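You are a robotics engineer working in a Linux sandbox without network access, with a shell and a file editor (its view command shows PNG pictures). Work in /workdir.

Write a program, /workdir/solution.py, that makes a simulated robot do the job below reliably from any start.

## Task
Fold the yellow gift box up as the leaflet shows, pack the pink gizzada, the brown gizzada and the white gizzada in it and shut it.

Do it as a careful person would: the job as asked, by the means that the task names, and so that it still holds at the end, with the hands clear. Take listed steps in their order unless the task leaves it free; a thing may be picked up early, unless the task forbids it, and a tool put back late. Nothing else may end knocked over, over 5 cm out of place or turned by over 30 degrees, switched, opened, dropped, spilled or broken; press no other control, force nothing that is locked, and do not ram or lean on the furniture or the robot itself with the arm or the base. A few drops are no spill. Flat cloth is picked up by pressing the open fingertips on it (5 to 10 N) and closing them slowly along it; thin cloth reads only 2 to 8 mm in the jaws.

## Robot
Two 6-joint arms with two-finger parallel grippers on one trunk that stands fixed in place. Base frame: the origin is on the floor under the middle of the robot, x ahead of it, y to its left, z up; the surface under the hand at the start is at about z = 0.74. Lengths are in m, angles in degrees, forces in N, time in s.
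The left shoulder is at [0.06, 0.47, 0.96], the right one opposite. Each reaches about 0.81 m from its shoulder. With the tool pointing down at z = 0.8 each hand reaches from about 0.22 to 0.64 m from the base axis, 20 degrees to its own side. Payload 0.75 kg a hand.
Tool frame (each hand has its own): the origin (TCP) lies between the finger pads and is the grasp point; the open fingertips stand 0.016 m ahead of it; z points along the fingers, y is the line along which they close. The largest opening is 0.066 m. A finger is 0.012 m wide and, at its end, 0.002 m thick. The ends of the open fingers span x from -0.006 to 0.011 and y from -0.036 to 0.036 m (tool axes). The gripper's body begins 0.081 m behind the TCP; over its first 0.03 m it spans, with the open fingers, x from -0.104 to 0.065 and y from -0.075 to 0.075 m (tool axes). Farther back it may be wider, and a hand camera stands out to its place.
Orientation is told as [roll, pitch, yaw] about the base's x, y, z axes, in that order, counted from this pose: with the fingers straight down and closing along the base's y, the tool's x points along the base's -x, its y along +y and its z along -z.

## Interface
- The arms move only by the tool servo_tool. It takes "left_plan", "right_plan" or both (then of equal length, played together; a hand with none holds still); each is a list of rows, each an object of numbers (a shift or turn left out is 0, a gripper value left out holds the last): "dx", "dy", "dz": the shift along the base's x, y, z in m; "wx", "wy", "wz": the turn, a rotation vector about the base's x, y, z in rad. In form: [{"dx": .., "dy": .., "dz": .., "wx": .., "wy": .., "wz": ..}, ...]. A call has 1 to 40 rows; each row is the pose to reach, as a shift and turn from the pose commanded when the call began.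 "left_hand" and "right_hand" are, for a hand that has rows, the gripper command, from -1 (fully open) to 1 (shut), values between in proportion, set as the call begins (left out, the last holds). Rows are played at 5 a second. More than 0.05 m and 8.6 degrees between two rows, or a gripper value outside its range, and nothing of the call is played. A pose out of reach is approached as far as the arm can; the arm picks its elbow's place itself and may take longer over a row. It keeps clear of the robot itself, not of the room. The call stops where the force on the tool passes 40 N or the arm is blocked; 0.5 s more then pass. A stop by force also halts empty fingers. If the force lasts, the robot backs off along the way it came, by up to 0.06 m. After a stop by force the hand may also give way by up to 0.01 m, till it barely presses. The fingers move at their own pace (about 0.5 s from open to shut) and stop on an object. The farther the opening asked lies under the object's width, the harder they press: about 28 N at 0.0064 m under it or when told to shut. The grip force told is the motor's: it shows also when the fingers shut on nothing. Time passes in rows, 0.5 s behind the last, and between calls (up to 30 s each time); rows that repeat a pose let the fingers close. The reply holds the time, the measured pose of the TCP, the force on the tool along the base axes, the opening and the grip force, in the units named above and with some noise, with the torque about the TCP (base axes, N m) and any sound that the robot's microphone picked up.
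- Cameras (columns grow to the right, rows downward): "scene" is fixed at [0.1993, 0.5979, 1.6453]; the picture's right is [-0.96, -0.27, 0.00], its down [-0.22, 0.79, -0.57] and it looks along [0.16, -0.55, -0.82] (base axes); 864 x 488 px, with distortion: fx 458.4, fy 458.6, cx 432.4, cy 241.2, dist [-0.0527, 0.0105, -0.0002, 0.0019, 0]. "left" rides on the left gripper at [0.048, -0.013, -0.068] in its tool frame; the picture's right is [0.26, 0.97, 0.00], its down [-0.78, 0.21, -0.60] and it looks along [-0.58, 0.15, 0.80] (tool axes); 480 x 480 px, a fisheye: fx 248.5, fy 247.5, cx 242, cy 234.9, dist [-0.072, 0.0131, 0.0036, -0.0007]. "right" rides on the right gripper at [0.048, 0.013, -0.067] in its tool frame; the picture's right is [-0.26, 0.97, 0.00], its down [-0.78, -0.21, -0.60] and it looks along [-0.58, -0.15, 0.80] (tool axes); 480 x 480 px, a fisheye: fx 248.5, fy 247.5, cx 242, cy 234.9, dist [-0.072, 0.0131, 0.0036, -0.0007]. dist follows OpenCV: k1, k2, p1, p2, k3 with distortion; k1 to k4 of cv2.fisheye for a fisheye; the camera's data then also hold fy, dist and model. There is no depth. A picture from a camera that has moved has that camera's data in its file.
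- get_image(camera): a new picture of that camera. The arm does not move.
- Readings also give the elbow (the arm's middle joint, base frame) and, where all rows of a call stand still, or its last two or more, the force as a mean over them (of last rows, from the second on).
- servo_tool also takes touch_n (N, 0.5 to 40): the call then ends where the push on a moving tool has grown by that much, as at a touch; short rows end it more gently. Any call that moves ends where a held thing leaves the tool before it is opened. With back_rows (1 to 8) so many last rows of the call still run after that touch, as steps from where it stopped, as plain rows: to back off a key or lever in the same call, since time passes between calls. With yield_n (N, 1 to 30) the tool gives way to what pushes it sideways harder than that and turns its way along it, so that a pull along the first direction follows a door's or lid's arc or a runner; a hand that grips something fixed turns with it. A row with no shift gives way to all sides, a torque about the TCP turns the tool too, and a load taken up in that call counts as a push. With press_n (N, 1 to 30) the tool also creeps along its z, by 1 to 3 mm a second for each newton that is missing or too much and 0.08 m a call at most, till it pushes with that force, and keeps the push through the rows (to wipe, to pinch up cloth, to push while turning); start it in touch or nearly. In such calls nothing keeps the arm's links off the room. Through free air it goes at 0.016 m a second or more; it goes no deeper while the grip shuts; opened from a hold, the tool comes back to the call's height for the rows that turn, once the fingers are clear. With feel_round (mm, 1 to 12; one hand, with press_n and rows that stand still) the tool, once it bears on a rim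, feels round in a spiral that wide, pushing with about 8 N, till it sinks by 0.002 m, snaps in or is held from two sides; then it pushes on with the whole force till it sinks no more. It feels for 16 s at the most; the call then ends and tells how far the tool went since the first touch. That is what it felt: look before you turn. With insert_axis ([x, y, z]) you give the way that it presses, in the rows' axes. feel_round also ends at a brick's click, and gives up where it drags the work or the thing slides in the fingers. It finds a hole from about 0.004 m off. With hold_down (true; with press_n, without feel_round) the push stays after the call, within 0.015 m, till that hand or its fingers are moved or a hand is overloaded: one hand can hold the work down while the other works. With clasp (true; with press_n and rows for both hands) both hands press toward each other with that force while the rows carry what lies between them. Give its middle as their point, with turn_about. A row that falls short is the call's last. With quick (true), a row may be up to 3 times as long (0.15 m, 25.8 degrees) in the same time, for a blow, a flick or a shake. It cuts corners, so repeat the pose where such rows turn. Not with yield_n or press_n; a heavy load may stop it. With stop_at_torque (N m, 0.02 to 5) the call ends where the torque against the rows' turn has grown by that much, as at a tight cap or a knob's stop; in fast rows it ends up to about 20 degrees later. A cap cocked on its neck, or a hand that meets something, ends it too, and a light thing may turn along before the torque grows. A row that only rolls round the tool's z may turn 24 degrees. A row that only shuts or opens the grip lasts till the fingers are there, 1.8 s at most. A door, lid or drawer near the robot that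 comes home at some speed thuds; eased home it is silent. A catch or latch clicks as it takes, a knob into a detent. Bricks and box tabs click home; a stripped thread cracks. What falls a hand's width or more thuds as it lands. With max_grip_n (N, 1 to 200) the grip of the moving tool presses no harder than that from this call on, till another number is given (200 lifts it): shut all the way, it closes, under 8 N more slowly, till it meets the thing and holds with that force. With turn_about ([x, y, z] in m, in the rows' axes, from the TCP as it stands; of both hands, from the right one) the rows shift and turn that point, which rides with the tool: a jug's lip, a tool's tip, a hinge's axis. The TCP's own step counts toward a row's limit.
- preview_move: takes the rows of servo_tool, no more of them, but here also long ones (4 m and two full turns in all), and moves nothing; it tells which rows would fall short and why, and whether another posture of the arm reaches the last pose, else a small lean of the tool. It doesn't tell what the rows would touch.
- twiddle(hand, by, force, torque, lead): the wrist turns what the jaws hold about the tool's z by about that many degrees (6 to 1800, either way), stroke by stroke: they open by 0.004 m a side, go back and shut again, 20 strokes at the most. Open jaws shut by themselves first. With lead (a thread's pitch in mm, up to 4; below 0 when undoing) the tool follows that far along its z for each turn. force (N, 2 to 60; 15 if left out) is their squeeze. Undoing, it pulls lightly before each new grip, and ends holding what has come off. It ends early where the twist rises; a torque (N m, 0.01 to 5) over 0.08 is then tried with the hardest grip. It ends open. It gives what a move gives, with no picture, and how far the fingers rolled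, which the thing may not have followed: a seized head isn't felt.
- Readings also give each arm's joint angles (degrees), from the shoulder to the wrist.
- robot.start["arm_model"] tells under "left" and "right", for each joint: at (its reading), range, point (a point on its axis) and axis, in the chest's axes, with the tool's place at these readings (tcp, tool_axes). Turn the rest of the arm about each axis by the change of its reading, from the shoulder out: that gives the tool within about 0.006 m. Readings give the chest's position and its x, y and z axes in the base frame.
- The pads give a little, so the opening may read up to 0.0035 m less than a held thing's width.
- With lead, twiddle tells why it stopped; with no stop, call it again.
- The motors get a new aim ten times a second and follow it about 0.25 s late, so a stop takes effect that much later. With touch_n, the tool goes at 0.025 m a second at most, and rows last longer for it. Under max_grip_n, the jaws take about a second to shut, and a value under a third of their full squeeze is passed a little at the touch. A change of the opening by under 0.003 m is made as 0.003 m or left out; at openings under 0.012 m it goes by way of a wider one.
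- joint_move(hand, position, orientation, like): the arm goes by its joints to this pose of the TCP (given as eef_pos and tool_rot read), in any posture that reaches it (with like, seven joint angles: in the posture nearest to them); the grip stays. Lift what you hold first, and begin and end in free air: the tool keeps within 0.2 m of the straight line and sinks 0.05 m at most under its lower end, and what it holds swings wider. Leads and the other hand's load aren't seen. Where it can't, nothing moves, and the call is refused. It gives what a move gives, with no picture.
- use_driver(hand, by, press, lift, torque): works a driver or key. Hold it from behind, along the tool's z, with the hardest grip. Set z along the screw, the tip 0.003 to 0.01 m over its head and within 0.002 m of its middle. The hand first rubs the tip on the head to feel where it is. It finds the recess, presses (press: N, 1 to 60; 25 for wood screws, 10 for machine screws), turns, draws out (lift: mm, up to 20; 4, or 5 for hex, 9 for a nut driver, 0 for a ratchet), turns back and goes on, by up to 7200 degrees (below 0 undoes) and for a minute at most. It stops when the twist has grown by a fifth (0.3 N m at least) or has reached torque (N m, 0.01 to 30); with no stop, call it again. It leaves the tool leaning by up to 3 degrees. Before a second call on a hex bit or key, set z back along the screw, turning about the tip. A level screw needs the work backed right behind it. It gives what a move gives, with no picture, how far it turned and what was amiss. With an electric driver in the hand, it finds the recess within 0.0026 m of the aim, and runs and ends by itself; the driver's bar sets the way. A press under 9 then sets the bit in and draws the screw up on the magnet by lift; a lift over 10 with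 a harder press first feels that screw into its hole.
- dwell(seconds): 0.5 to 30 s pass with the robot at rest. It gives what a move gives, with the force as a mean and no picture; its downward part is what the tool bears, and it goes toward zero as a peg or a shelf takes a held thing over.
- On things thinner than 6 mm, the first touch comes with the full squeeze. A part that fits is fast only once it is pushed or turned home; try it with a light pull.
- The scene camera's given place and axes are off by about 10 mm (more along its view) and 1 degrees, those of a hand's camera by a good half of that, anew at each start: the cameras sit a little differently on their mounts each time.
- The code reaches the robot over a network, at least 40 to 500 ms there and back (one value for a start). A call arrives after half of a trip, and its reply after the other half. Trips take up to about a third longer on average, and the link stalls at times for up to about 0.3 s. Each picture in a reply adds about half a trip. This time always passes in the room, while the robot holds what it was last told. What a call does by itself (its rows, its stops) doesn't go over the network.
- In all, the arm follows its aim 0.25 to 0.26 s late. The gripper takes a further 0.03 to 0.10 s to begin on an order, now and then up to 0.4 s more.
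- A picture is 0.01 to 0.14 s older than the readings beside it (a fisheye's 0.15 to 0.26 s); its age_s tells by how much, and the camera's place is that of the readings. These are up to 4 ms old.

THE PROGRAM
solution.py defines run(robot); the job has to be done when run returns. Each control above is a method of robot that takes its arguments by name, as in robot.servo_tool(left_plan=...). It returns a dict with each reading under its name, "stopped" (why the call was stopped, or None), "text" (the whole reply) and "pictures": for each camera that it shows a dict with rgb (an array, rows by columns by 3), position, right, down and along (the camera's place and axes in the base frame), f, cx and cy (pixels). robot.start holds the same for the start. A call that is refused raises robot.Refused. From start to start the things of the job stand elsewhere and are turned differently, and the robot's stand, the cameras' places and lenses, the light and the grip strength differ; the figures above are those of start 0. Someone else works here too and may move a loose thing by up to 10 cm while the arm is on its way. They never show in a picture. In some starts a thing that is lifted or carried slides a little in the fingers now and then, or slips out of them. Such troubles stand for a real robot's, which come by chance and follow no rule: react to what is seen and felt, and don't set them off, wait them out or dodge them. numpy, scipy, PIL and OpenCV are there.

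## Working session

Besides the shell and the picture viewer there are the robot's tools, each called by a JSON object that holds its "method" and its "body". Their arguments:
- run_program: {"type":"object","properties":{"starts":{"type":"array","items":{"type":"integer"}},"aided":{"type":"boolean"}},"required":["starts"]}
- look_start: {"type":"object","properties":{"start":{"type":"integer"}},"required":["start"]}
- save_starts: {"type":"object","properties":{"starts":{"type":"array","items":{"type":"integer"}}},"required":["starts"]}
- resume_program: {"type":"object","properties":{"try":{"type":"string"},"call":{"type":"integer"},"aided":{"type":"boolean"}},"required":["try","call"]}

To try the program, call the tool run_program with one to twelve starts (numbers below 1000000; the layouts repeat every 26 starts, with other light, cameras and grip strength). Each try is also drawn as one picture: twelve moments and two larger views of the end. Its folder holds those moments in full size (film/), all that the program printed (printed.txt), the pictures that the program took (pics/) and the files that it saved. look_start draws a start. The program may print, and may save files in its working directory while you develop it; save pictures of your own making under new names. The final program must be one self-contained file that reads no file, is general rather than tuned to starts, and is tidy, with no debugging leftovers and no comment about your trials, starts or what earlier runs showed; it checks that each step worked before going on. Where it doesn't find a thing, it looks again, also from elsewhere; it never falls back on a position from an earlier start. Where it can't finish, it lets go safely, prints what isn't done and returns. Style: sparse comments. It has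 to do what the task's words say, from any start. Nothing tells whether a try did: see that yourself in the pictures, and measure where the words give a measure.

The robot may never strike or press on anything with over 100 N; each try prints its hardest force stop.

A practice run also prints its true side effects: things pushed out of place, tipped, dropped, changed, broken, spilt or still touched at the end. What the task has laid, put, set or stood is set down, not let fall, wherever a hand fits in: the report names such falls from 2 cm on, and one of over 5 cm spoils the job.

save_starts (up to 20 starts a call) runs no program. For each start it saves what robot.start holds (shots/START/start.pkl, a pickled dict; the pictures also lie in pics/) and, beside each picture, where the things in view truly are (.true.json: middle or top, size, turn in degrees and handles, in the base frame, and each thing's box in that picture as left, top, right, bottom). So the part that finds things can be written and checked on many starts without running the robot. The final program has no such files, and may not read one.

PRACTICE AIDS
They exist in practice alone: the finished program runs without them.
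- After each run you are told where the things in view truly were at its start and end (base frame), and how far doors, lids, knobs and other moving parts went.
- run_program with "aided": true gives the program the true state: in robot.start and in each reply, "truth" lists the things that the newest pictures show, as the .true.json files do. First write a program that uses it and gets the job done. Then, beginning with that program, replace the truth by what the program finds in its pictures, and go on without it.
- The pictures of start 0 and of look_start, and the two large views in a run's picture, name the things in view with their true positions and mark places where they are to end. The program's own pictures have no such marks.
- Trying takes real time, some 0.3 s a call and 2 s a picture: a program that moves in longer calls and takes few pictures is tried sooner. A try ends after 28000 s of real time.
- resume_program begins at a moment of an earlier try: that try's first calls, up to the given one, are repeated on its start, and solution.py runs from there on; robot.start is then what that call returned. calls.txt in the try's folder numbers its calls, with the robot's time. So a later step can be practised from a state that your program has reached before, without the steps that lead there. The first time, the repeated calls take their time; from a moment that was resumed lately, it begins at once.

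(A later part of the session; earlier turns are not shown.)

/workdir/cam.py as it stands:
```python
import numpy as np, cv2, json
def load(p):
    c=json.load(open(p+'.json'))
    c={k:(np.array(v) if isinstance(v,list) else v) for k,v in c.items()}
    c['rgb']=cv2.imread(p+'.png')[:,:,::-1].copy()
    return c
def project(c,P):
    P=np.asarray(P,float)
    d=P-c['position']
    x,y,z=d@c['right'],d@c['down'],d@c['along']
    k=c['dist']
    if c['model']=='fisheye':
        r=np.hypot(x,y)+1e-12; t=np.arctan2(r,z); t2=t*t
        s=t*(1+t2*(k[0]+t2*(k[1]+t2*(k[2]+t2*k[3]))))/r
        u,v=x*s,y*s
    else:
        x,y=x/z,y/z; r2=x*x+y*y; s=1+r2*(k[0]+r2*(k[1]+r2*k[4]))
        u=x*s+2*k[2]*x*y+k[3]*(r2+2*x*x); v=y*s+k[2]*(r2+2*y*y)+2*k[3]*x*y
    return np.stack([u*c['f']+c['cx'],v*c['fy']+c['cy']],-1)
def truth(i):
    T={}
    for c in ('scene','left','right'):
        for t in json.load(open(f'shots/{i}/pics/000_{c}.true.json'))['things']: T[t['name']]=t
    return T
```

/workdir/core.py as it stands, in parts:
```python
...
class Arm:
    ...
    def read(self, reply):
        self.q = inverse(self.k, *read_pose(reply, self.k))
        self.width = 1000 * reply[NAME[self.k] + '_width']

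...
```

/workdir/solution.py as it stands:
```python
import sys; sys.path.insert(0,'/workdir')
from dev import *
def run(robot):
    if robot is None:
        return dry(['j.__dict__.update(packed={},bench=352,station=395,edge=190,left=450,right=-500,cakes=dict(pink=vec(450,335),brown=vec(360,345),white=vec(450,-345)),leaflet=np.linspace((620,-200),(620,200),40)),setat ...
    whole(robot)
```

```bash
cd /workdir && cat ops.py
```

```text
from eyes import *

def parts(k, *names):
    return [NAME[k][0] + name for name in names]


SWEEP = (29, 13), (20, 25), (6, 31), (-10, 31), (-22, 27)


class Folder(Eyes):
    def __init__(self, robot):
        super().__init__(robot)
        self.holder, self.latched = None, set()

    def raise_hands(self, hands, by, opening=None):
        ways = {k: self.arm[k].target() for k in hands}
        self.move({k: [Way(w.p, w.R), Way(w.p + (0, 0, by), w.R)] for k, w in ways.items()}, opening=opening)

    def feel(self, k, layers, what):
        if not CARD * layers - 2.3 < self.arm[k].width < CARD * layers + 3:
            raise Trouble(f'the {NAME[k]} hand has not got {what}')

    def pin(self, k, x, y, force, tilt, lean, facing=0, over=30):
        way = lambda z, f=0: self.box.way(k, (x, y, z), facing, tilt, lean, force=(0, 0, -f))
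        self.travel({k: way(30)}, over, opening=0)
        self.move({k: [way(12), way(CARD), way(CARD, force)]}, speed=40, rest=1)

    def pry(self, hands, x, y, facing, lean, grip, end=-28):
        """Bends up a flat flap: one fingertip holds the blank down at x, y while the other lifts the flap's edge."""
        level = dict.fromkeys(hands, .8)

        def ways(z, tilt, width=66, press=0):
            return {k: self.box.way(k, (x, y, z), facing, level[k] + tilt, lean, -width / 2, (0, 0, -press)) for k in hands}

        def arc(tilts, press=12):
            return {k: [ways(2, t, np.interp(t, (-30, 0), (55, 59)), press)[k] for t in tilts] for k in hands}

        self.travel(ways(14, 4), 50, opening=66)
        self.move({k: [ways(5, 4)[k], ways(5, 4, press=7)[k]] for k in hands}, speed=25, rest=2)
        table = {k: self.arm[k].fingertip(1)[2] for k in hands}
        for _ in range(3):
            self.move(ways(2, 0, press=12), rest=2)
            hover = {k: self.arm[k].fingertip(1)[2] - table[k] for k in hands}
            for k in hands:
                level[k] += (hover[k] + .35) / 1.15 if hover[k] > .3 else -1
            print('   hover', {k: round(h, 1) for k, h in hover.items()}, level)
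            if min(hover.values()) > .3:
                break
            level.update({k: level[k] - (h + .35) / 1.15 for k, h in hover.items() if h > .3})
        self.move(ways(2, 0, press=12))
        self.move(ways(2, 0, 59, 12), opening=44, grip=grip, rest=5)
        self.note('grip')
        self.move(arc((-1, -2.5)), turn=4)
        self.move(arc(np.linspace(-4, end, 5)), turn=18)
        self.note('lift')
        held = min(self.arm[k].width for k in hands) > 48
        if held:
            self.wait(4)
        self.move(arc((-20, -12), 8), turn=25)
        self.move(ways(35, 0), opening=66, speed=60)
        self.note('free')
        return held

    def lift_front(self):
        self.pry(NAME, 78, -39, 0, 22, 13)
        self.box.angle['F'] = 9

    def bear_down(self, k, most=26):
        """Presses harder till the fingertips are down at their way."""
        for _ in range(3):
            way = self.arm[k].target()
            short = self.arm[k].pose().p[2] - way.p[2]
            print('   short', round(short, 1), way.force.round())
            if short < .8 or way.force[2] <= -most:
                break
            self.move({k: way._replace(force=vec(*way.force[:2], max(way.force[2] - 2 * short, -most)))}, rest=2)

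    def fold_front(self):
        def way(a, r, deep=0, force=ZERO):
            p = (24, -WALL_Y - r * cos(a) - CARD / 2 * sin(a), CARD / 2 * (1 - cos(a)) + r * sin(a) - deep)
            return self.box.way(RIGHT, p, 0, 3, 40, 33, force)
        start = self.box.angle['F']
        deep = min(WALL * sin(start) - 2, 9)
        self.travel({RIGHT: way(0, 55, -20)}, 0)
        self.pin(LEFT, 6, 12, 22, 0, 40)
        self.move({RIGHT: [way(0, 55, -2), way(start, WALL, deep)]}, speed=40)
        up = [way(a, WALL, deep, (0, np.interp(a, (30, 90), (8, 6)), 4 * cos(a))) for a in np.linspace(start, 90, 8)]
        over = [way(a, WALL - deep, 0, np.interp(a, (130, 153), (7, 14)) * vec(0, .7 * sin(a), cos(a))) for a in np.linspace(100, 153, 6)]
        self.move({LEFT: self.arm[LEFT].target()._replace(force=self.box.way(LEFT, ZERO, force=(0, -3, -22)).force)})
        self.move({RIGHT: up + over}, speed=40)
        self.note('down')
        self.wait(6)
        self.note('dwell')
        self.move({RIGHT: [way(a, WALL - deep) for a in (150, 130, 110, 90, 70)] + [way(70, 80)]}, speed=50)
        self.raise_hands([LEFT], 60)
        self.park([RIGHT])
        self.box.angle.update(F=90, lfe=-35, rfe=-35)
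        self.note('free')

    def park(self, hands, over=90):
        self.travel({k: self.box.way(k, (190, -45, 100), 0, 0, 15) for k in hands}, over)

    def hold(self, k, lift=0, tip=0, press=0, up=0):
        """The way of a hand that has the front wall between its pads; tip leans the wall outward."""
        return self.box.way(k, (42, -WALL_Y - (14 + up) * sin(tip), (14 + up) * cos(tip) + CARD / 2 + lift), 0, tip, self.lean, force=(0, 0, -press))

    def clamp(self, k, x, y, lean=32):
        """Takes the front wall, slides the box to x, y, square to the robot, and holds it down."""
        tip = np.clip(90 - self.box.angle['F'], -5, 6)
        if self.holder == k and norm(self.box.place[:2] - (x, y)) < 10:
            return
        if self.holder != k:
            self.unclamp()
            self.lean, self.holder = lean, k
            self.travel({k: self.hold(k, 0, tip, up=46)}, 70, opening=44)
            self.move({k: self.hold(k, 0, tip)}, speed=60)
            self.jaws([k], 0, grip=25, rest=4)
            self.note('clamped')
            self.feel(k, 1, 'the front wall')
        self.box.place = vec(x, y, -90)
        self.move({k: [self.hold(k, 0, tip), self.hold(k, press=10)]}, speed=40, turn=15, rest=2)
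        self.note('placed')
        self.look()

    def unclamp(self, park=True):
        k, self.holder = self.holder, None
        if k:
            self.move({k: self.hold(k)}, speed=40)
            self.jaws([k], 36)
            self.move({k: self.hold(k, up=55)})
            if park:
                self.park([k])

    def look(self, *hinges):
        return self.observe([k for k in NAME if k != self.holder], hinges)

    def fold_back(self):
        """Hoists the front to get a finger under the wing, and swings the lid over by that, the back wall with it."""
        self.clamp(LEFT, self.bench, -20, 10)
        box = self.box

        def scoop(x, z, width=30):
            return box.way(RIGHT, (x, 163, z), 90, 50, 0, width / 2)

        def carry(a, press=0, bend=1):
            wing, bearing = np.interp(a, (10, 40, 70, 110, 148), (38, 22, 8, 0, -12)), np.interp(a, (10, 70), (0, 25))
            force = 3.2 * bend * vec(0, -sin(a), cos(a)) - press * vec(0, cos(a), sin(a))
            return box.grasp(RIGHT, 'rw', 116, 163, bearing, force=force, B=a, L=6 * bend * min(a / 30, 1), rw=wing)

        def push(a, z=-1, press=0):
            return box.way(LEFT, box.point('B', (0, WALL_Y + 40, z), B=a), 0, 0, 20, force=(0, 0, -press))
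        tip = min(90 - box.angle['F'], 3)
        self.travel({RIGHT: scoop(185, 14, 66)}, 50, opening=66)
        self.move({LEFT: self.hold(LEFT, 25, tip + 10)}, rest=2)
        self.note('hoisted')
        self.move({RIGHT: [scoop(170, 4, 66), scoop(120, 4, 66)]}, speed=50)
        self.note('under')
        self.unclamp(park=False)
        self.pin(LEFT, 0, 6, 18, 22, 10, over=70)
        self.note('pinned')
        self.move({RIGHT: scoop(124, 14)}, opening=30, speed=30)
        self.move({RIGHT: carry(8, bend=0)}, opening=0, grip=25, speed=30, rest=3)
        self.note('grip')
        self.feel(RIGHT, 1, 'the wing')
        self.move({RIGHT: [carry(a) for a in np.linspace(20, 86, 6)] + [carry(86, 14)]}, speed=60)
        self.note('up')
        self.move({LEFT: [box.way(LEFT, p, 0, 22, 10) for p in ((0, 6, CARD), (0, -5, 70), (200, -30, 90))]})
        self.note('unpinned')
        self.move({RIGHT: [carry(a, np.interp(a, (90, 130), (14, 5))) for a in np.linspace(95, 138, 5)]}, speed=60)
        self.note('over')
        self.travel({LEFT: push(138, -30)}, 130)
        self.move({LEFT: [push(138, -3), push(146, press=8), push(156, press=14)]}, speed=25)
        self.move({RIGHT: carry(148, bend=0)})
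        self.note('pushed')
        self.bear_down(LEFT, 30)
        self.note('down')
        self.wait(8)
        self.note('dwell')
        self.move({LEFT: [push(145), push(138, -20)]}, speed=40)
        self.park([LEFT], 130)
        self.move({RIGHT: [carry(a, bend=0) for a in (130, 110, 90)]}, speed=60)
        self.jaws([RIGHT], 30)
        w = self.arm[RIGHT].target()
        self.move({RIGHT: Way(w.p - 50 * w.R[:, 2], w.R)})
        self.park([RIGHT])
        box.angle.update(B=87, rw=3, lbe=-27, rbe=-27)
        self.note('free')

    def fold_ear(self, k, side):
        """Sweeps an ear round with one finger and pinches it flat against its wall."""
        def way(u, v, width=0):
            return self.box.way(k, (EAR_X + u, side * (WALL_Y - v), 26), 0, 0, 56, side * width / 2, corner=False)
        self.travel({k: way(70, -52)}, 0, opening=0)
        self.move({k: [way(46 * cos(a) - 16, 46 * sin(a) - 12) for a in (-60, -40, -20, 0)]}, speed=70)
        self.note('swept')
        self.move({k: [way(u, v, 50) for u, v in ((29, 13), (20, 25), (6, 31), (-10, 31), (-22, 27))]}, opening=50, speed=45)
        self.note('round')
        self.jaws([k], 0, grip=20, rest=15)
        self.note('pinched')
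        self.feel(k, 2, 'the ear')
        self.jaws([k], 56)
        self.note('open')
        self.move({k: way(75, 2)}, speed=80)
        self.note('free')

    def fold_ears(self, k):
        self.clamp(-k, self.station, -10)
        self.travel({k: self.box.way(k, (215, -60, 75), 0, 0, 45)}, 0)
        for side, ear in zip((-1, 1), parts(k, 'fe', 'be')):
            if self.box.angle[ear] < 80:
                self.fold_ear(k, side)
                self.box.angle[ear] = 96
        self.park([k])

    def raise_side(self, k):
        """Hoists the box to get a finger under the end of the side strip, and stands the strip up."""
        self.clamp(-k, self.station, -10)
        box = self.box

        def hand(p, force=ZERO):
            return box.way(k, p, 90, 18, -9, 33, force, corner=False)

        def lift(a, more=0):
            bend = np.clip(a / 3, 0, 5) + more / 2
            edge = box.point('ri', (211, -5, 0), ro=a, rt=bend, ri=bend)
            total = a + 2 * bend
            slope, deep = max(total, 72), np.interp(total, (45, 85), (14, 15))
            along, normal = vec(cos(total), 0, sin(total)), vec(-sin(total), 0, cos(total))
            force = 1.5 * normal - np.interp(total, (40, 65), (4, 0)) * along
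            return hand(edge - deep * vec(cos(slope), 0, sin(slope)), force)

        self.travel({k: hand((232, -5, 12))}, 40, opening=66)
        self.move({-k: self.hold(-k, 20, 4)}, rest=2)
        self.note('hoisted')
        self.move({k: [hand((225, -5, 2)), hand((206, -5, 2), (-3, 0, 0))]}, speed=30)
        self.note('under')
        self.move({-k: [self.hold(-k), self.hold(-k, press=12)], k: [lift(8), lift(10)]}, speed=20)
        self.note('lowered')
        for a in ((15, 22), (30, 45), (60, 75, 90)):
            self.move({k: [lift(x) for x in a]}, speed=40)
            self.note(f'lift {a[-1]:.0f}')
        self.move({k: [lift(90, more) for more in (15, 30, 45)]}, speed=50)
        self.note('over')
        self.move({k: [hand(p) for p in ((110, -5, 95), (165, -5, 85), (190, -5, 100))]})
        box.angle.update(zip(parts(k, *'oti'), (45, 14, 2)))
        self.note('free')

    def roll_side(self, k):
        """Rolls the side strip over the ears with one finger, the other following outside the wall."""
        self.clamp(-k, self.station, -10)
        box, clicks = self.box, self.clicks
        outer, top, inner = map(box.angle.get, parts(k, *'oti'))

        def hand(p, tilt=15, width=48, force=ZERO):
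            return box.way(k, p, 90, tilt, -9, -width / 2, force, corner=False)

        def face(a, z=-1):
            return box.point('ri', (197, -5, z), ro=a, rt=top, ri=inner)

        def roll(total):
            rt = np.interp(total, (90, 140, 200, 245, 270), (0, 36, 90, 90, 72))
            p = box.point('ri', (np.interp(total, (205, 240), (197, 203)), -5, -1), ro=90, rt=rt, ri=total - 90 - rt)
            tilt = np.interp(total, (140, 160, 185, 215, 240), (15, 22, 20, 0, -15))
            width = min((110 - p[0]) * cos(tilt) - ((51 if tilt < 0 else p[2]) - p[2]) * sin(tilt), 48) if total > 170 else 48
            return hand(p, tilt, width, 4.5 * vec(-max(sin(total), 0), 0, cos(total))), width

        start = face(outer, -18)
        self.move({k: [hand(vec(start[0] + 5, -5, 110)), hand(start)]}, opening=48)
        self.move({k: [hand(face(a)) for a in np.linspace(outer, 90, 4)] + [roll(a)[0] for a in (140, 160, 170)]}, speed=50)
        self.note('upright')
        for total in (185, 200, 215, 226, 236, 245, 252, 260, 270):
            way, width = roll(total)
            try:
                self.move({k: way}, opening=width, speed=60, grip=200)
            except Slipped:
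                self.move({k: way}, opening=width, speed=60)
            self.note(f'roll {total}')
        self.seat_side(k, clicks)

    def pinch_side(self, k, z, press=0):
        return self.box.way(k, (105, -5, z), 90, -3, -9, force=(0, 0, -press), corner=False)

    def seat_side(self, k, clicks):
        """Pinches the double wall and presses it down till its tab clicks into the floor."""
        self.jaws([k], 0, grip=9, rest=5)
        self.note('squeeze')
        self.move({k: self.pinch_side(k, 17)}, rest=2, turn=15)
        self.note('level')
        for z, press in ((16, 10), (13, 18), (10, 24), (7, 28)):
            self.move({k: self.pinch_side(k, z, press)}, rest=3)
            self.note('down')
            if self.clicks > clicks:
                self.latched.add(k)
                break
        self.move({k: self.pinch_side(k, 12)})
        self.jaws([k], 44)
        self.raise_hands([k], 65)
        self.park([k])
        self.box.angle.update(zip(parts(k, 'o', 't', 'i', 'fe', 'be'), (90, 80, 99, 90, 90)))
        self.note('free')

    def reseat_side(self, k):
        self.clamp(-k, self.station, -10)
        self.travel({k: self.pinch_side(k, 75)}, 0, opening=44)
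        self.move({k: self.pinch_side(k, 17)}, speed=60)
        self.seat_side(k, self.clicks)

    def fold_tuck(self, k, end=138):
        """One hand holds the lid by its side, the other rolls the flap over by its edge."""
        box = self.box

        def way(flap, force=0, up=0):
            p = box.point('T', (30, np.interp(flap, (45, 95), (241.5, 237)), 0), T=flap) + (0, 0, up + max(flap - 90, 0) / 10)
            slant = np.interp(flap, (0, 10, 30, 80, 140), (0, 7, 2, -5, -42))
            return box.way(k, p, 90, 20, 0, force=force * vec(0, -sin(slant), -cos(slant)), corner=False)

        def steady(x, force=ZERO):
            p = box.point('L', (x, WALL_Y + WALL + 60 + (x - 80) * .27, CARD / 2))
            return box.way(-k, p, 0, 0, 75, force=force, corner=False)
        flap = box.angle['T']
        self.travel({-k: steady(165)}, 0, opening=44)
        self.move({-k: steady(80)}, speed=80)
        self.jaws([-k], 0, grip=200, rest=4)
        self.note('steadied')
        self.feel(-k, 1, 'the lid')
        self.travel({k: way(flap, 0, 18)}, 215, opening=0)
        self.move({k: [way(flap), way(flap, 12)]}, speed=30, rest=1)
        self.note('on')
        for a in (8, 16, 30, 50, 70, 95, 115, end, end):
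            box.angle['T'] = a
            back = np.interp(a, (8, 30, 90, 135), (4, 3.5, 3, -3))
            self.move({k: way(a, np.interp(a, (16, 30, 60), (13, 9, 6.5))), -k: steady(80, vec(0, back, -3))},
                      speed=25, firm=NAME if a > 120 else ())
            self.note(f'tuck {a}')
        self.wait(5)
        self.note('dwell')
        self.move({k: [way(a, force) for a, force in ((120, 4), (100, 2), (80, 0))] + [way(80, 0, 30)], -k: steady(80)}, speed=50)
        box.angle['T'] = 80
        self.jaws([-k], 30)
        self.move({-k: steady(170)}, speed=80)
        self.note('free')

    def ridge(self, k, x, ahead=0, up=0, force=ZERO, **angles):
        """A way with the shut fingertips on the crease between the lid and the tuck flap."""
        p = self.box.point('L', (x, WALL_Y + WALL + LID, CARD / 2), **angles) + (0, -ahead, up + CARD / 2)
        return self.box.way(k, p, 90, 20, -5, force=force, corner=False)

    def fold_wing(self, k):
        box = self.box

        def way(u, v, width=0, force=0):
            a = np.degrees(np.arctan2(max(v, 0), u))
            p = box.point('L', (WING_X + u, WALL_Y + WALL + 48, CARD / 2 + v))
            return box.way(k, p, 0, 0, 70, width / 2, force * vec(-sin(a), -cos(a), 0), corner=False)
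        self.travel({-k: self.ridge(-k, -30, 3, 20)}, 170, opening=0)
        self.move({-k: [self.ridge(-k, -30, 3), self.ridge(-k, -30, 3, 0, (0, 0, -16))]}, speed=30, rest=1)
        self.note('pinned')
        self.travel({k: way(80, -28)}, 0, opening=0)
        self.move({k: [way(26, -28), way(26, -12)]}, speed=70)
        self.note('behind')
        for u, v in SWEEP:
            self.move({k: way(.85 * u, .88 * v, 50, 2)}, opening=50, speed=45)
            self.note('sweep')
        self.move({k: way(-22, 27, 50)}, opening=0, grip=20, rest=5)
        self.note('pinched')
        self.wait(1.8)
        self.note('dwell')
        self.feel(k, 2, 'the wing')
        self.move({k: way(-22, 18)}, opening=66, grip=200, rest=2)
        self.note('open')
        self.move({k: way(80, 18)}, speed=80)
        box.angle.update(zip(parts(k, 'w'), [96]))
        self.raise_hands([-k], 25)
        self.park([-k], 175)
        self.park([k], 0)
        self.note('free')

    def shut(self, k):
        """One hand starts the lid by its crease, then steers the tuck flap behind the front wall as the other presses."""
        box = self.box

        def carry(a):
            return self.ridge(-k, 55, 0, 0, (0, -np.interp(a, (0, 30), (2, 0)), -np.interp(a, (0, 15, 45), (12, 9, 3))), L=a)

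        def press(a, force=3, up=0):
            p = box.point('L', (5, WALL_Y + WALL + 60, 0), L=a) + (0, 0, up)
            return box.way(k, p, 30, 0, 40, force=force * vec(0, -.5, -1))

        def steer(a, flap, force=0, off=0):
            p = box.point('T', (0, WALL_Y + WALL + LID + np.interp(a, (58, 70), (31, 20)), -1), L=a, T=flap)
            return box.way(-k, p + off * vec(1, -.2, .7), -65, 10, 56, force=(0, force, 0), corner=False)
        start = box.angle['L']
        self.park(NAME, 0)
        if start < 40:
            self.travel({-k: self.ridge(-k, 55, 0, 20)}, 170, opening=0)
            self.move({-k: [self.ridge(-k, 55), carry(start)]}, speed=30, rest=1)
            self.note('on')
            self.move({-k: [carry(a) for a in (8, 15, 30, 46) if a > start]}, speed=40)
            box.angle['L'] = 46
            self.note('lid 46')
        self.travel({k: press(46, 0, 25)}, 130, opening=0)
        self.move({k: [press(46, 0), press(48, 2.5)]}, speed=30, rest=1)
        self.note('pressed')
        if start < 40:
            self.move({-k: self.ridge(-k, 100, 25, 30, L=46)})
        self.note('handed')
        self.travel({-k: steer(48, 68, 0, 40)}, 0, opening=0)
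        self.move({-k: steer(48, 68)}, speed=60)
        self.note('before')
        for a, flap, force in ((48, 95, 2), (50, 110, 3.5), (55, 111, 3.5), (60, 111, 3.5), (65, 110, 4), (70, 109, 5), (73, 108, 5)):
            box.angle['L'] = a
            self.move({k: press(a), -k: steer(a, flap, force)}, speed=25, firm=NAME)
            self.note(f'lid {a}')
        self.move({-k: [steer(73, 85), steer(73, 85, 0, 60)]})
        self.note('alone')
        self.park([-k], 0)
        for a, force in ((80, 6), (86, 8), (91, 10), (91, 16)):
            box.angle['L'] = a
            self.move({k: press(a, force)}, speed=30, rest=1)
            self.note(f'lid {a}')
        self.wait(6)
        self.note('press')
        self.move({k: [press(90, 0), press(90, 0, 20)]}, speed=30)
        self.note('lifted')
        self.raise_hands([k], 60)
        self.note('free')
```

```bash
cd /workdir && cat main.py dev.py
```

```text
from ops import *

HUB = vec(0, 35, 0)
PACK_LEAN = -20
FACINGS = 90, 60, 30, 0, 120, -30, 150, -60, -90


def side_of(spot):
    return LEFT if spot[1] > 0 else RIGHT


class Packer(Folder):
    def over(self, k, spot, z, facing, lean):
        return BASE.way(k, (-k * spot[1], spot[0], z), facing, 0, lean, corner=False)

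    def best_facing(self, k, spot, lean):
        """The facing with which a hand comes down on a spot most freely, and the room that it has then."""
        rooms = [min(25, *(self.room(k, self.over(k, spot, z, facing, lean)) for z in (7, 50))) for facing in FACINGS]
        return FACINGS[np.argmax(rooms)], max(rooms)

    def spy_cake(self, k, name, spot):
        return find_cakes(self.views([k]), self.leaflet, spot - 60, spot + 60, 1.).get(name)

    def pick(self, k, name, lean):
        """Takes a gizzada gently by its crust, after a close look at it."""
        for _ in range(3):
            spot = self.cakes.pop(name)
            facing = self.best_facing(k, spot, lean)[0]
            self.travel({k: self.over(k, spot, 42, facing, lean)}, 60, opening=66)
            seen = self.spy_cake(k, name, spot)
            if seen is None:
                raise Trouble(f'the {name} gizzada is no longer there')
            if norm(seen - spot) < 12:
                break
            self.cakes[name] = seen
        self.move({k: [self.over(k, seen, z, facing, lean) for z in (28, 7)]}, speed=50, rest=1)
        self.note('round')
        self.jaws([k], 36, grip=3.5, rest=7)
        self.note('gripped')
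        self.move({k: self.over(k, seen, 30, facing, lean)}, speed=50)
        self.note('lifted')
        self.feel_cake(k)

    def feel_cake(self, k):
        if not 39 < self.arm[k].width < 55:
            raise Trouble(f'the {NAME[k]} hand has not got the gizzada')

    def set_down(self, k, way, opening):
        self.move({k: way}, speed=30, rest=1, firm=[k])
        self.note('down')
        self.feel_cake(k)
        self.jaws([k], opening, grip=200)
        self.raise_hands([k], 34)
        self.note('set')

    def in_the_way(self, spots):
        """Whether the blank will slide, or a hand will work, at these spots."""
        swept = np.concatenate([placed(changed(self.box, place - self.box.place), RIM, RIM_PANEL)[::3] for place in self.route(180)])
        return (gap(spots, swept) < 45) | (abs(spots[..., 1]) < 305)

    def obstructs(self, name):
        spot = self.cakes[name]
        return self.in_the_way(spot) or self.best_facing(side_of(spot), spot, PACK_LEAN)[1] < 8

    def set_aside(self, name):
        k = side_of(self.cakes[name])
        lean = max((PACK_LEAN, -30, -40), key=lambda lean: min(self.best_facing(k, self.cakes[name], lean)[1], 15))
        spots = grid((self.edge + 55, self.right + 45), (620, self.left - 45), 10, 0).reshape(-1, 3)[:, :2]
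        others = [(0, 0)] + [spot for other, spot in self.cakes.items() if other != name]
        spots = spots[(k * spots[:, 1] < -320) & ~self.in_the_way(spots) & (gap(spots, others) > 90) & (gap(spots, self.leaflet) > 90)]
        for spot in sorted(spots, key=lambda spot: norm((spot - (450, -340 * k)) * (1, 2))):
            facing, room = self.best_facing(k, spot, lean)
            if min(room, self.best_facing(k, spot, PACK_LEAN)[1]) > 15:
                break
        else:
            raise Trouble(f'there is no room to set the {name} gizzada aside')
        self.pick(k, name, lean)
        self.travel({k: self.over(k, spot, 30, facing, lean)}, 30)
        self.set_down(k, self.over(k, spot, 6, facing, lean), 66)
        self.cakes[name] = spot

    def route(self, most):
        """Places of the flat blank on its way to the bench: to where it can turn freely, round by so much at most, and on."""
        goal, turn = vec(self.bench + HUB[1], 0), wrap(-90 - self.box.yaw)
        pivot = max((goal - (back, 0) for back in range(0, 31, 5)), key=lambda p: min(gap(p, self.leaflet), 230))
        yaw = self.box.yaw + np.clip(turn, -most, most)
        keys = [(*self.box.world(HUB)[:2], self.box.yaw), (*pivot, self.box.yaw), (*pivot, yaw), (*(goal if abs(turn) <= most else pivot), yaw)]
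        hubs = np.concatenate([np.linspace(a, b, 2 + int(norm(vec(*b) - a) / 10)) for a, b in zip(keys, keys[1:])])
        return [hub - about(2, hub[2]) @ HUB for hub in hubs]

    def drag(self):
        """Slides and turns the flat blank with a fingertip of each hand pressed on it."""
        frames = [Frame(*place) for place in self.route(95)]
        spoke = about(2, -(frames[0].yaw + frames[-1].yaw) / 2) @ vec(0, -80, 0)

        def way(k, frame, z, force=0):
            x, y = frame.world(HUB + k * spoke)[:2]
            return BASE.way(k, (-k * y, x, z), facing[k], 0, 35, force=(0, 0, -force))
        facing = {}
        for k in NAME:
            rooms = {}
            for facing[k] in (0, -15, 15, -30, 30):
                rooms[facing[k]] = min(20, *(self.room(k, way(k, frame, CARD), 0) for frame in frames))
            facing[k] = max(rooms, key=rooms.get)
        self.travel({k: way(k, frames[0], 25) for k in NAME}, 70, opening=0)
        self.move({k: [way(k, frames[0], CARD), way(k, frames[0], CARD, 5)] for k in NAME}, speed=40, rest=1)
        self.note('on')
        self.move({k: [way(k, frame, CARD, 5) for frame in frames] for k in NAME}, speed=60, rest=1)
        for _ in range(2):
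            self.move({k: self.arm[k].target() for k in NAME}, rest=1, firm=NAME)
        self.box.place = frames[-1].place
        self.note('dragged')
        self.raise_hands(NAME, 40)

    def on_bench(self):
        return norm(self.box.place[:2] - (self.bench, 0)) < 12 and abs(wrap(self.box.yaw + 90)) < 4

    def inside(self, k, x, z, y=3):
        return self.box.way(k, (k * x, y, z), 90, 0, PACK_LEAN, corner=False)

    def passage(self, k, x):
        """Ways from beside the box, over its wall, to above its inside."""
        return [self.inside(k, k * 180, 72, -25), self.inside(k, x, 72, -15), self.inside(k, x, 66)]

    def slot(self):
        """Where along the box the next gizzada is to go, and where fingers can go down to make room there."""
        taken = sorted(self.packed.values())
        if not taken:
            return -44, -44
        if len(taken) == 2 and taken[1] - taken[0] > 66:
            return 0, np.mean(taken)
        side = -1 if np.mean(taken) > 0 else 1
        return 44 * side, side * max(44, max(side * x for x in taken) + 38)

    def spread(self, slot, entry):
        """Parts the gizzadas in the box with the backs of the fingers."""
        k = LEFT
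        self.travel({k: self.inside(k, k * 200, 72, -30)}, 0, opening=0)
        self.move({k: self.passage(k, entry) + [self.inside(k, entry, 36)]})
        self.move({k: [self.inside(k, entry, 11), self.inside(k, slot, 11)]}, speed=40, firm=[k])
        for width in (24, 34, 44, 52):
            self.jaws([k], width, rest=1)
        self.note('spread')
        self.jaws([k], 40)
        self.move({k: self.passage(k, slot)[::-1]})

    def pack(self, name, slot):
        k = side_of(self.cakes[name])
        self.pick(k, name, PACK_LEAN)
        self.travel({k: self.inside(k, k * 200, 40, -30)}, 30)
        self.move({k: self.passage(k, slot)})
        self.move({k: self.inside(k, slot, 26)}, speed=50, firm=[k])
        self.set_down(k, self.inside(k, slot, CARD + 6), 57)
        self.move({k: self.passage(k, slot)[::-1]})

    def count_cakes(self, views):
        """Notes the gizzadas that lie in the open box."""
        middle = self.box.place[:2]
        found = find_cakes(views, self.leaflet, middle - 105, middle + 105, 1.5, CARD)
        places = {name: self.box.local(vec(*spot, 0)) for name, spot in found.items()}
        self.packed = {name: p[0] for name, p in places.items() if abs(p[0]) < 90 and abs(p[1]) < 40}


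# ---------------------------------------------------------------- the job

class Job(Packer):
    task = 'find the things on the table'

    def prepare(self):
        self.synchronise(NAME)
        self.survey(self.calibrate())
        self.packed = {}
        self.bench = max(352, self.edge + 120)
        self.station = max(395, self.bench)

    def next_fold(self):
        angle = self.box.angle
        if not self.latched:
            if angle['F'] < 5:
                for name in CAKES:
                    if name not in self.cakes:
                        return f'find the {name} gizzada', (), self.seek, name
                    if self.obstructs(name):
                        return f'set the {name} gizzada aside', (), self.set_aside, name
                if not self.on_bench():
                    return 'square the blank up', (), self.drag
                return 'lift the front wall', ['F'], self.lift_front
            if angle['F'] < 72:
                return 'fold the front wall', ('F', 'lfe', 'rfe'), self.fold_front
            if angle['B'] < 72:
                return 'fold the back wall', ('B', 'L', 'rw', 'lbe', 'rbe'), self.fold_back
        for k in (RIGHT, LEFT):
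            if k not in self.latched and min(map(angle.get, parts(k, 'fe', 'be'))) < 80:
                return f'fold the {NAME[k]} ears in', parts(k, 'fe', 'be'), self.fold_ears, k
        for k in (LEFT, RIGHT):
            strip = parts(k, *'oti')
            if angle[strip[0]] < 25:
                return f'raise the {NAME[k]} side', strip, self.raise_side, k
            if angle[strip[0]] < 72:
                self.latched.discard(k)
                return f'roll the {NAME[k]} side in', strip, self.roll_side, k
            if k not in self.latched:
                return f'press the {NAME[k]} side home', strip, self.reseat_side, k

    def next_packing(self):
        if self.holder or norm(self.box.place[:2] - (self.station, 20)) > 30 and self.box.angle['T'] < 30:
            return 'stand the box in the middle', (), self.centre
        for name in CAKES:
            if name not in self.packed:
                slot, entry = self.slot()
                if name not in self.cakes:
                    return f'find the {name} gizzada', (), self.seek, name
                if any(abs(x - slot) < 54 for x in self.packed.values()):
                    return f'make room for the {name} gizzada', (), self.spread, slot, entry
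                return f'pack the {name} gizzada', (), self.pack, name, slot

    def next_closing(self):
        angle = self.box.angle
        if angle['L'] < 25:
            if angle['T'] < 68:
                return 'fold the tuck flap', 'LT', self.fold_tuck, RIGHT
            for k in NAME:
                if angle[parts(k, 'w')[0]] < 85:
                    return f'fold the {NAME[k]} wing', parts(k, 'w'), self.fold_wing, k
        if angle['L'] < 84:
            return 'shut the lid', 'LT', self.shut, RIGHT

    def centre(self):
        self.clamp(LEFT, self.station, 20)
        self.unclamp()

    def let_go(self):
        """Opens the hands, draws them back along their fingers and lifts them clear."""
        self.holder = None
        for k, arm in self.arm.items():
            now = arm.pose()
            if now.p[2] < TABLE + 195:
                back = now.p - 55 * now.R[:, 2]
                aside = vec(back[0], -k * max(-k * back[1], 170 - k * self.box.place[1]), TABLE + 205)
                with suppress(Trouble):
                    self.move({k: now}, opening=np.clip(arm.width + 14, 28, 66), grip=200, rest=3)
                for p in (back, vec(*back[:2], max(back[2], TABLE + 90)), aside):
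                    with suppress(Trouble):
                        self.move({k: Way(p, now.R)}, speed=60)

    def attempt(self, hinges, action, *arguments):
        try:
            action(*arguments)
        except Trouble as trouble:
            print(f'While trying to {self.task}: {trouble}.')
            self.let_go()
        views = self.look(*hinges)
        if len(self.latched) == 2 and not self.holder and self.box.angle['T'] < 30 and self.box.angle['L'] < 25:
            self.count_cakes(views)

    def work(self):
        attempts = Counter()
        while step := self.next_fold() or self.next_packing() or self.next_closing():
            self.task = step[0]
            attempts[self.task] += 1
            if attempts[self.task] > 5:
                raise Trouble('several attempts have failed')
            self.attempt(*step[1:])


def run(robot):
    job = Job(robot)
    try:
        job.prepare()
        job.work()
        print('The box is folded, packed and shut.')
    except Trouble as trouble:
        job.let_go()
        print(f'Not done: could not {job.task} ({trouble}), so the box is not folded, packed and shut.')
import pickle,traceback,sys
from main import *
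np.set_printoptions(precision=1,suppress=True,linewidth=200)
SHORT={'front wall':'F','back wall':'B','lid':'L','tuck flap':'T'}
for s in ('left','right'):
    for a,b in (('front ear','fe'),('back ear','be'),('outer wall','o'),('wall top','t'),('inner wall','i'),('lid wing','w')): SHORT[s+' '+a]=s[0]+b
class Spy:
    def __init__(s,robot,n=0): s.r=robot;s.n=n;s.start=robot.start;s.truth=robot.start.get('truth');s.Refused=robot.Refused;s.pics=[]
    def __getattr__(s,name):
        def f(**kw):
            r=getattr(s.r,name)(**kw);s.n+=1;s.truth=r.get('truth',s.truth)
            extra=[l for l in r['text'].split('\n') if not l.startswith(('t:','left_','right_','chest','left joints','right joints','stop'))]
            if name!='get_image' and (extra or r['stopped']): print('  !!',r['stopped'],str(extra)[:300])
            return r
        return f
REF={'F':((0,-75.5),(0,-51.6)),'B':((0,75.6),(0,51.6)),'L':((0,149.5),(0,99.6)),'T':((0,219.9),(0,199.1))}
for s_,k_ in (('l',-1),('r',1)):
    for n_,c_,p_ in (('fe',(127,-74.1),(105,-76.2)),('be',(127,74.1),(105,76.2)),('w',(114,150.6),(97,148)),('o',(132.5,0),(108.2,0)),('t',(159.8,0),(156.3,0)),('i',(186.3,0),(163.2,0))):
        REF[s_+n_]=((k_*c_[0],c_[1]),(k_*p_[0],p_[1]))
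def true_state(t):
    t=t['things'] if isinstance(t,dict) else t
    T={x['name']:x for x in t};b=T['yellow gift box']
    S={SHORT[n[16:]]:x for n,x in T.items() if 'now' in x};A={n:x['now'] for n,x in S.items()}
    miss=set()
    for n in S:
        while (n:=PANELS[n][0])!='floor':
            if n not in A: miss.add(n)
    miss=sorted(miss)
    def f(x):
        F=folded({**dict.fromkeys(HINGES,0),**A,**dict(zip(miss,x[6:]))});R=about(2,x[2])@exp_rot([x[4],x[5],0]);o=vec(x[0],x[1],740+x[3])
        r=[R@(0,0,1.5)+o-1000*vec(*b['centre']),[x[2]-b['yaw']],.3*x[4:6]/(1+10*b['tilt'])*5,x[6:]*.001]
        for n,v in S.items():
            for key,p in zip(('centre','pivot'),REF[n]): r.append(R@(F[n][0]@vec(*p,1.5)+F[n][1])+o-1000*vec(*v[key]))
        return np.concatenate(r)
    x=least_squares(f,np.r_[1000*vec(*b['centre'][:2]),b['yaw'],0,0,0,np.full(len(miss),45.)]).x
    A.update(zip(miss,x[6:]))
    return x[:3],A,b['tilt'],{n.split()[0]:vec(*x['centre'])*1000 for n,x in T.items() if n.endswith('gizzada')}
def fmt(A): return ' '.join(f'{n}={A[n]:.0f}' for n in sorted(A) if abs(A[n])>.5 or abs(OLD.get(n,0))>1)
CAL22={LEFT:np.r_[.42,.72,-.65,-1.31,3.47,-1.52,11.36,1.67,2.73+1,np.zeros(6)],RIGHT:np.r_[-1.79,.03,0,5.33,-2.35,.62,-8.16,-4.31,.7+1,np.zeros(6)]}
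SEEN={};OLD={}
class Dev(Job):
    verbose=True;last=''
    def note(s,tag=''):
        o=f'{s.robot.n} {tag}'
        if s.verbose:
          for k,a in s.arm.items():
            sig=(tuple(a.goal),round(a.width/3))
            if SEEN.get(k)==sig: continue
            SEEN[k]=sig
            p=s.box.local(a.pose().p);e=p-s.box.local(a.target().p)
            o+=f' | {NAME[k][0]} {p.round().astype(int)} e{e.round().astype(int)} w{a.width:.0f} g{s.reply[NAME[k]+"_finger_force"]:.0f}'
        if s.robot.truth:
            x,A,tilt,G=true_state(s.robot.truth)
            for n,g in G.items():
                if norm(g-OLD.get(n,g+9))>.7: o+=f' | {n} {s.box.local(g)}'
                OLD[n]=g
            d=s.box.local(np.r_[x[:2],TABLE])[:2]
            o+=f' | box d{d} {wrap(x[2]-s.box.yaw):.1f} {"tilt %s "%tilt if tilt else ""}{fmt({n:v for n,v in A.items() if abs(v-OLD.get(n,0))>1.2 or not tag})}';OLD.update({n:v for n,v in A.items() if abs(v-OLD.get(n,0))>1.2})
        print(o,flush=True)
    def play(s,rows,options):
        import geo
        c={}
        if s.verbose:
          n=max(map(len,rows.values()));W=s._ways[:] if 0 else None
          for i in sorted(set(list(range(0,n,1 if s.free else 2))+[n-1])):
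            h={}
            for k,a in s.arm.items():
                w=a.width if NAME[k]+'_hand' not in options else 33*(1-options[NAME[k]+'_hand'])
                h[k]=(s._aimed[k][min(i,len(s._aimed[k])-1)] if k in rows and s._aimed[k] else a.target(),w)
            for key,v in geo.clear(s.box,h,leaf=s.leaflet[:,0].min()+20-s.box.place[0]).items(): c[key]=min(v,c.get(key,1e9))
          c={k:v for k,v in c.items() if s.free and v<4 and not k.endswith('floor') or not ('.f' in k.split('/')[0] and '.' not in k.split('/')[1] and k.split('/')[1] not in('table','leaflet'))}
          t=geo.worst(c,s.margin)
          if t and t!=Dev.last: print('   ~',s.robot.n+1,t)
          Dev.last=t
        for k in rows: del s._aimed[k][:len(rows[k])]
        s.send(rows,options)
    def send(s,rows,options): Job.play(s,rows,options)
    margin=8;free=False
    def travel(s,*a,**kw):
        s.free=True
        try: super().travel(*a,**kw)
        finally: del s.free
    def move(s,*a,**kw):
        s._aimed={k:[] for k in NAME}
        for k,arm in s.arm.items(): arm.aim=(lambda k,arm:lambda w:(s._aimed[k].append(w),Arm.aim(arm,w))[1])(k,arm)
        try: super().move(*a,**kw)
        except Slipped: raise
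        except Trouble:
            for k,p in a[0].items():
                for w in (p if isinstance(p,list) else [p]): print('    q',NAME[k],s.arm[k].solve(w).round())
            raise
        finally:
            for arm in s.arm.values(): del arm.aim
    def observe(s,hands,hinges):
        super().observe(hands,hinges)
        if s.robot.truth:
            x,A,tilt,G=true_state(s.robot.truth)
            print('   seen',s.box.place,' '.join(f'{n}={s.box.angle[n]:.0f}/{A.get(n,np.nan):.0f}' for n in HINGES if n in hinges or abs(A.get(n,np.nan)-s.box.angle[n])>3))
    def shot(s,c='scene'): return s.robot.get_image(camera=c)
    def view(s,k):
        v=super().view(k)
        pickle.dump(dict(k=k,n=s.robot.n,picture=v.picture,arms=s.arm,box=s.box,truth=s.robot.truth),open(f'view{s.robot.n:03d}.pkl','wb'))
        return v
class Truthy(Dev):
    def track(s,*a,**kw):
        x,A,_,G=true_state(s.robot.truth);s.box.place=x;s.box.angle.update(A);s.cakes=G
def drive(robot,stages,resume=None,cls=Truthy):
    if robot is None: return dry(stages,resume)
    spy=Spy(robot,resume[1] if resume else 0);job=cls.__new__(cls) if resume else cls(spy);job.robot=spy;hist={}
    try:
        if resume:
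            hist=pickle.load(open(f'/workdir/runs/{resume[0]}/hist.pkl','rb'));hist={n:v for n,v in hist.items() if n<=resume[1]}
            job.__dict__.update(pickle.loads(hist[resume[1]]))
        else:
            pass
            if cls is Truthy:
                for k in NAME: job.arm[k].errors=CAL22[k]
                job.track()
        for st in stages:
            eval(st,dict(globals(),j=job)) if isinstance(st,str) else st(job)
            hist[spy.n]=pickle.dumps({k:v for k,v in job.__dict__.items() if k!='robot'})
            print('== done',st if isinstance(st,str) else st.__name__,'call',spy.n,'t',job.reply['t'])
    except Exception:
        print(traceback.format_exc()[-700:])
        try: job.note('exc')
        except Exception: pass
    finally: pickle.dump(hist,open('hist.pkl','wb'));print('\n'*3+' '*3000)
def tips(j,k):
    a=j.arm[k];p,R=a.pose()[:2]
    return [min((j.box.local(p+R@vec(x,s*k*a.width/2,0)) for x in(-6,6)),key=lambda v:v[2]) for s in(-1,1)]
class FakeRobot:
    n=0;truth=None
class Dry(Dev):
    def view(s,k): pass
    def observe(s,hands,hinges): s.travel({k: Frame(*s.box.place[:2],-90).way(k,LOOKOUTS[0][0],0,0,LOOKOUTS[0][1]) for k in hands},0,opening=66)
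    def spy_cake(s,k,name,spot): return spot
    def track(s,*a,**kw): pass
    def note(s,tag=''): pass
    def wait(s,t): pass
    def feel(s,*a): pass
    def count_cakes(s,v): s.packed={n:x for n,x in zip(CAKES,(-59,59,0)) if n not in s.cakes}
    def seat_side(s,k,c): super().seat_side(k,-1)
    def shot(s,c=0): pass
    def send(s,rows,options):
        s.robot.n+=1
        for k in rows:
            a=s.arm[k];a.q=a.goal;a.command=rows[k][-1]
            if NAME[k]+'_hand' in options: a.width=33*(1-options[NAME[k]+'_hand'])+10*(options.get('max_grip_n')==3.5)
def dry(stages,resume):
    if resume:
        job=Dry.__new__(Dry);job.robot=FakeRobot();job.robot.n=resume[1]
        job.__dict__.update(pickle.loads(pickle.load(open(f'/workdir/runs/{resume[0]}/hist.pkl','rb'))[resume[1]]))
    else:
        r=FakeRobot();r.start=pickle.load(open('/workdir/shots/22/start.pkl','rb'));job=Dry(r)
    for st in stages:
        eval(st,dict(globals(),j=job)) if isinstance(st,str) else st(job)
        print('== dry',st if isinstance(st,str) else st.__name__,job.robot.n)
    return job
def need(ok): assert ok

def whole(robot,resume=None,pre=(),stop=None):
    spy=Spy(robot,resume[1] if resume else 0);job=Dev.__new__(Dev) if resume else Dev(spy);job.robot=spy;hist={}
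    def save(tag):
        hist[spy.n]=pickle.dumps({k:v for k,v in job.__dict__.items() if k not in('robot','attempt')})
        print('==',tag,'call',spy.n,'t',job.reply['t'],flush=True)
    def attempt(*a):
        save(job.task)
        if stop and stop in job.task: raise SystemExit
        Job.attempt(job,*a)
    try:
        if resume:
            hist=pickle.load(open(f'/workdir/runs/{resume[0]}/hist.pkl','rb'));hist={n:v for n,v in hist.items() if n<=resume[1]}
            job.__dict__.update(pickle.loads(hist[resume[1]]))
        else: job.prepare();job.note()
        for st in pre: eval(st,dict(globals(),j=job))
        job.attempt=attempt
        job.work();save('SUCCESS');job.note()
    except SystemExit: pass
    except Exception:
        print('== FAILED',traceback.format_exc()[-500:])
        try: job.note('exc')
        except Exception: pass
    finally: pickle.dump(hist,open('hist.pkl','wb'));print('\n'*3+' '*3000)
```

```bash
cd /workdir && cat > build.py <<'EOF'
import re,sys
out=[]
for f in 'core blank sight eyes ops main'.split():
    s=open(f+'.py').read()
    s=re.sub(r'^from \w+ import \*\n+','',s,flags=re.M)
    s=re.sub(r"    def note\(self, tag=''\):\n        pass\n\n",'',s)
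    s=re.sub(r'^ *self\.note\(.*\)\n','',s,flags=re.M)
    s=re.sub(r"^.*print\(f?'   .*\n",'',s,flags=re.M)
    out.append(s.strip('\n'))
s='\n\n\n'.join(out)+'\n'
head='"""Folds the gift box up, packs the three gizzadas in it and shuts it."""\n'
open(sys.argv[1] if len(sys.argv)>1 else 'solution.py','w').write(head+s)
EOF
cp solution.py devsol.py; python3 build.py built.py && python3 -c "import built" && wc built.py && python3 old/lay.py
```

```text
 1449  8902 69175 built.py
 0 box [ 317.   81. -101.] p[270. 390.] b[457. 226.] w[ 477. -293.] 
 1 box [445. -13. -24.] p[456. 298.] b[228. 328.] w[ 378. -366.] 
 2 box [399. -86.   7.] p[241. 223.] b[341. 295.] w[ 343. -370.] 
 3 box [ 347. -118.  -77.] p[363. 236.] b[268. 201.] w[ 316. -367.] 
 4 box [ 358.  -22. -119.] p[406. 279.] b[523. 225.] w[ 294. -312.] 
 5 box [358. -45. -96.] p[639. 155.] b[510. 246.] w[ 548. -268.] 
 6 box [ 395. -130.  -45.] p[292. 211.] b[357. 322.] w[ 425. -347.] 
 7 box [416. -67.  52.] p[449. 201.] b[469. 308.] w[ 408. -299.] 
 8 box [ 291. -113.  -93.] p[278. 245.] b[441. 219.] w[ 411. -407.] 
 9 box [390.   9. -93.] p[375. 290.] b[549. 278.] w[ 430. -284.] 
10 box [408. -62. -15.] p[297. 216.] b[457. 236.] w[ 403. -350.] 
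11 box [ 443. -120.  111.] p[531. 242.] b[409. 201.] w[ 338. -379.] 
12 box [445.  56.  93.] p[340. 317.] b[634. 149.] w[ 480. -264.] 
13 box [ 352.    8. -115.] p[406. 350.] b[225. 300.] w[ 375. -305.] 
14 box [345. -48. -79.] p[252. 244.] b[356. 319.] w[ 271. -307.] 
15 box [352. -83. -94.] p[655. 154.] b[461. 248.] w[ 579. -298.] 
16 box [365.  13. 136.] p[465. 203.] b[505. 320.] w[ 356. -292.] 
17 box [440.  -2. 152.] p[330. 270.] b[517. 205.] w[ 560. -279.] 
18 box [435. -11. 138.] p[303. 284.] b[395. 292.] w[ 316. -309.] 
19 box [379. 105. -81.] p[401. 431.] b[241. 310.] w[ 468. -283.] 
20 box [430.  16.  82.] p[317. 225.] b[581. 227.] w[ 373. -283.] 
21 box [378. -95. -87.] p[375. 251.] b[685. 206.] w[ 511. -288.] 
22 box [337. -35. -88.] p[285. 345.] b[434. 212.] w[ 420. -290.] 
23 box [499.   1. 100.] p[361. 208.] b[569. 221.] w[ 436. -290.] 
24 box [ 376. -108.  -33.] p[345. 239.] b[264. 272.] w[ 346. -430.] 
25 box [ 343.  -57. -102.] p[439. 229.] b[518. 304.] w[ 382. -343.] 
```

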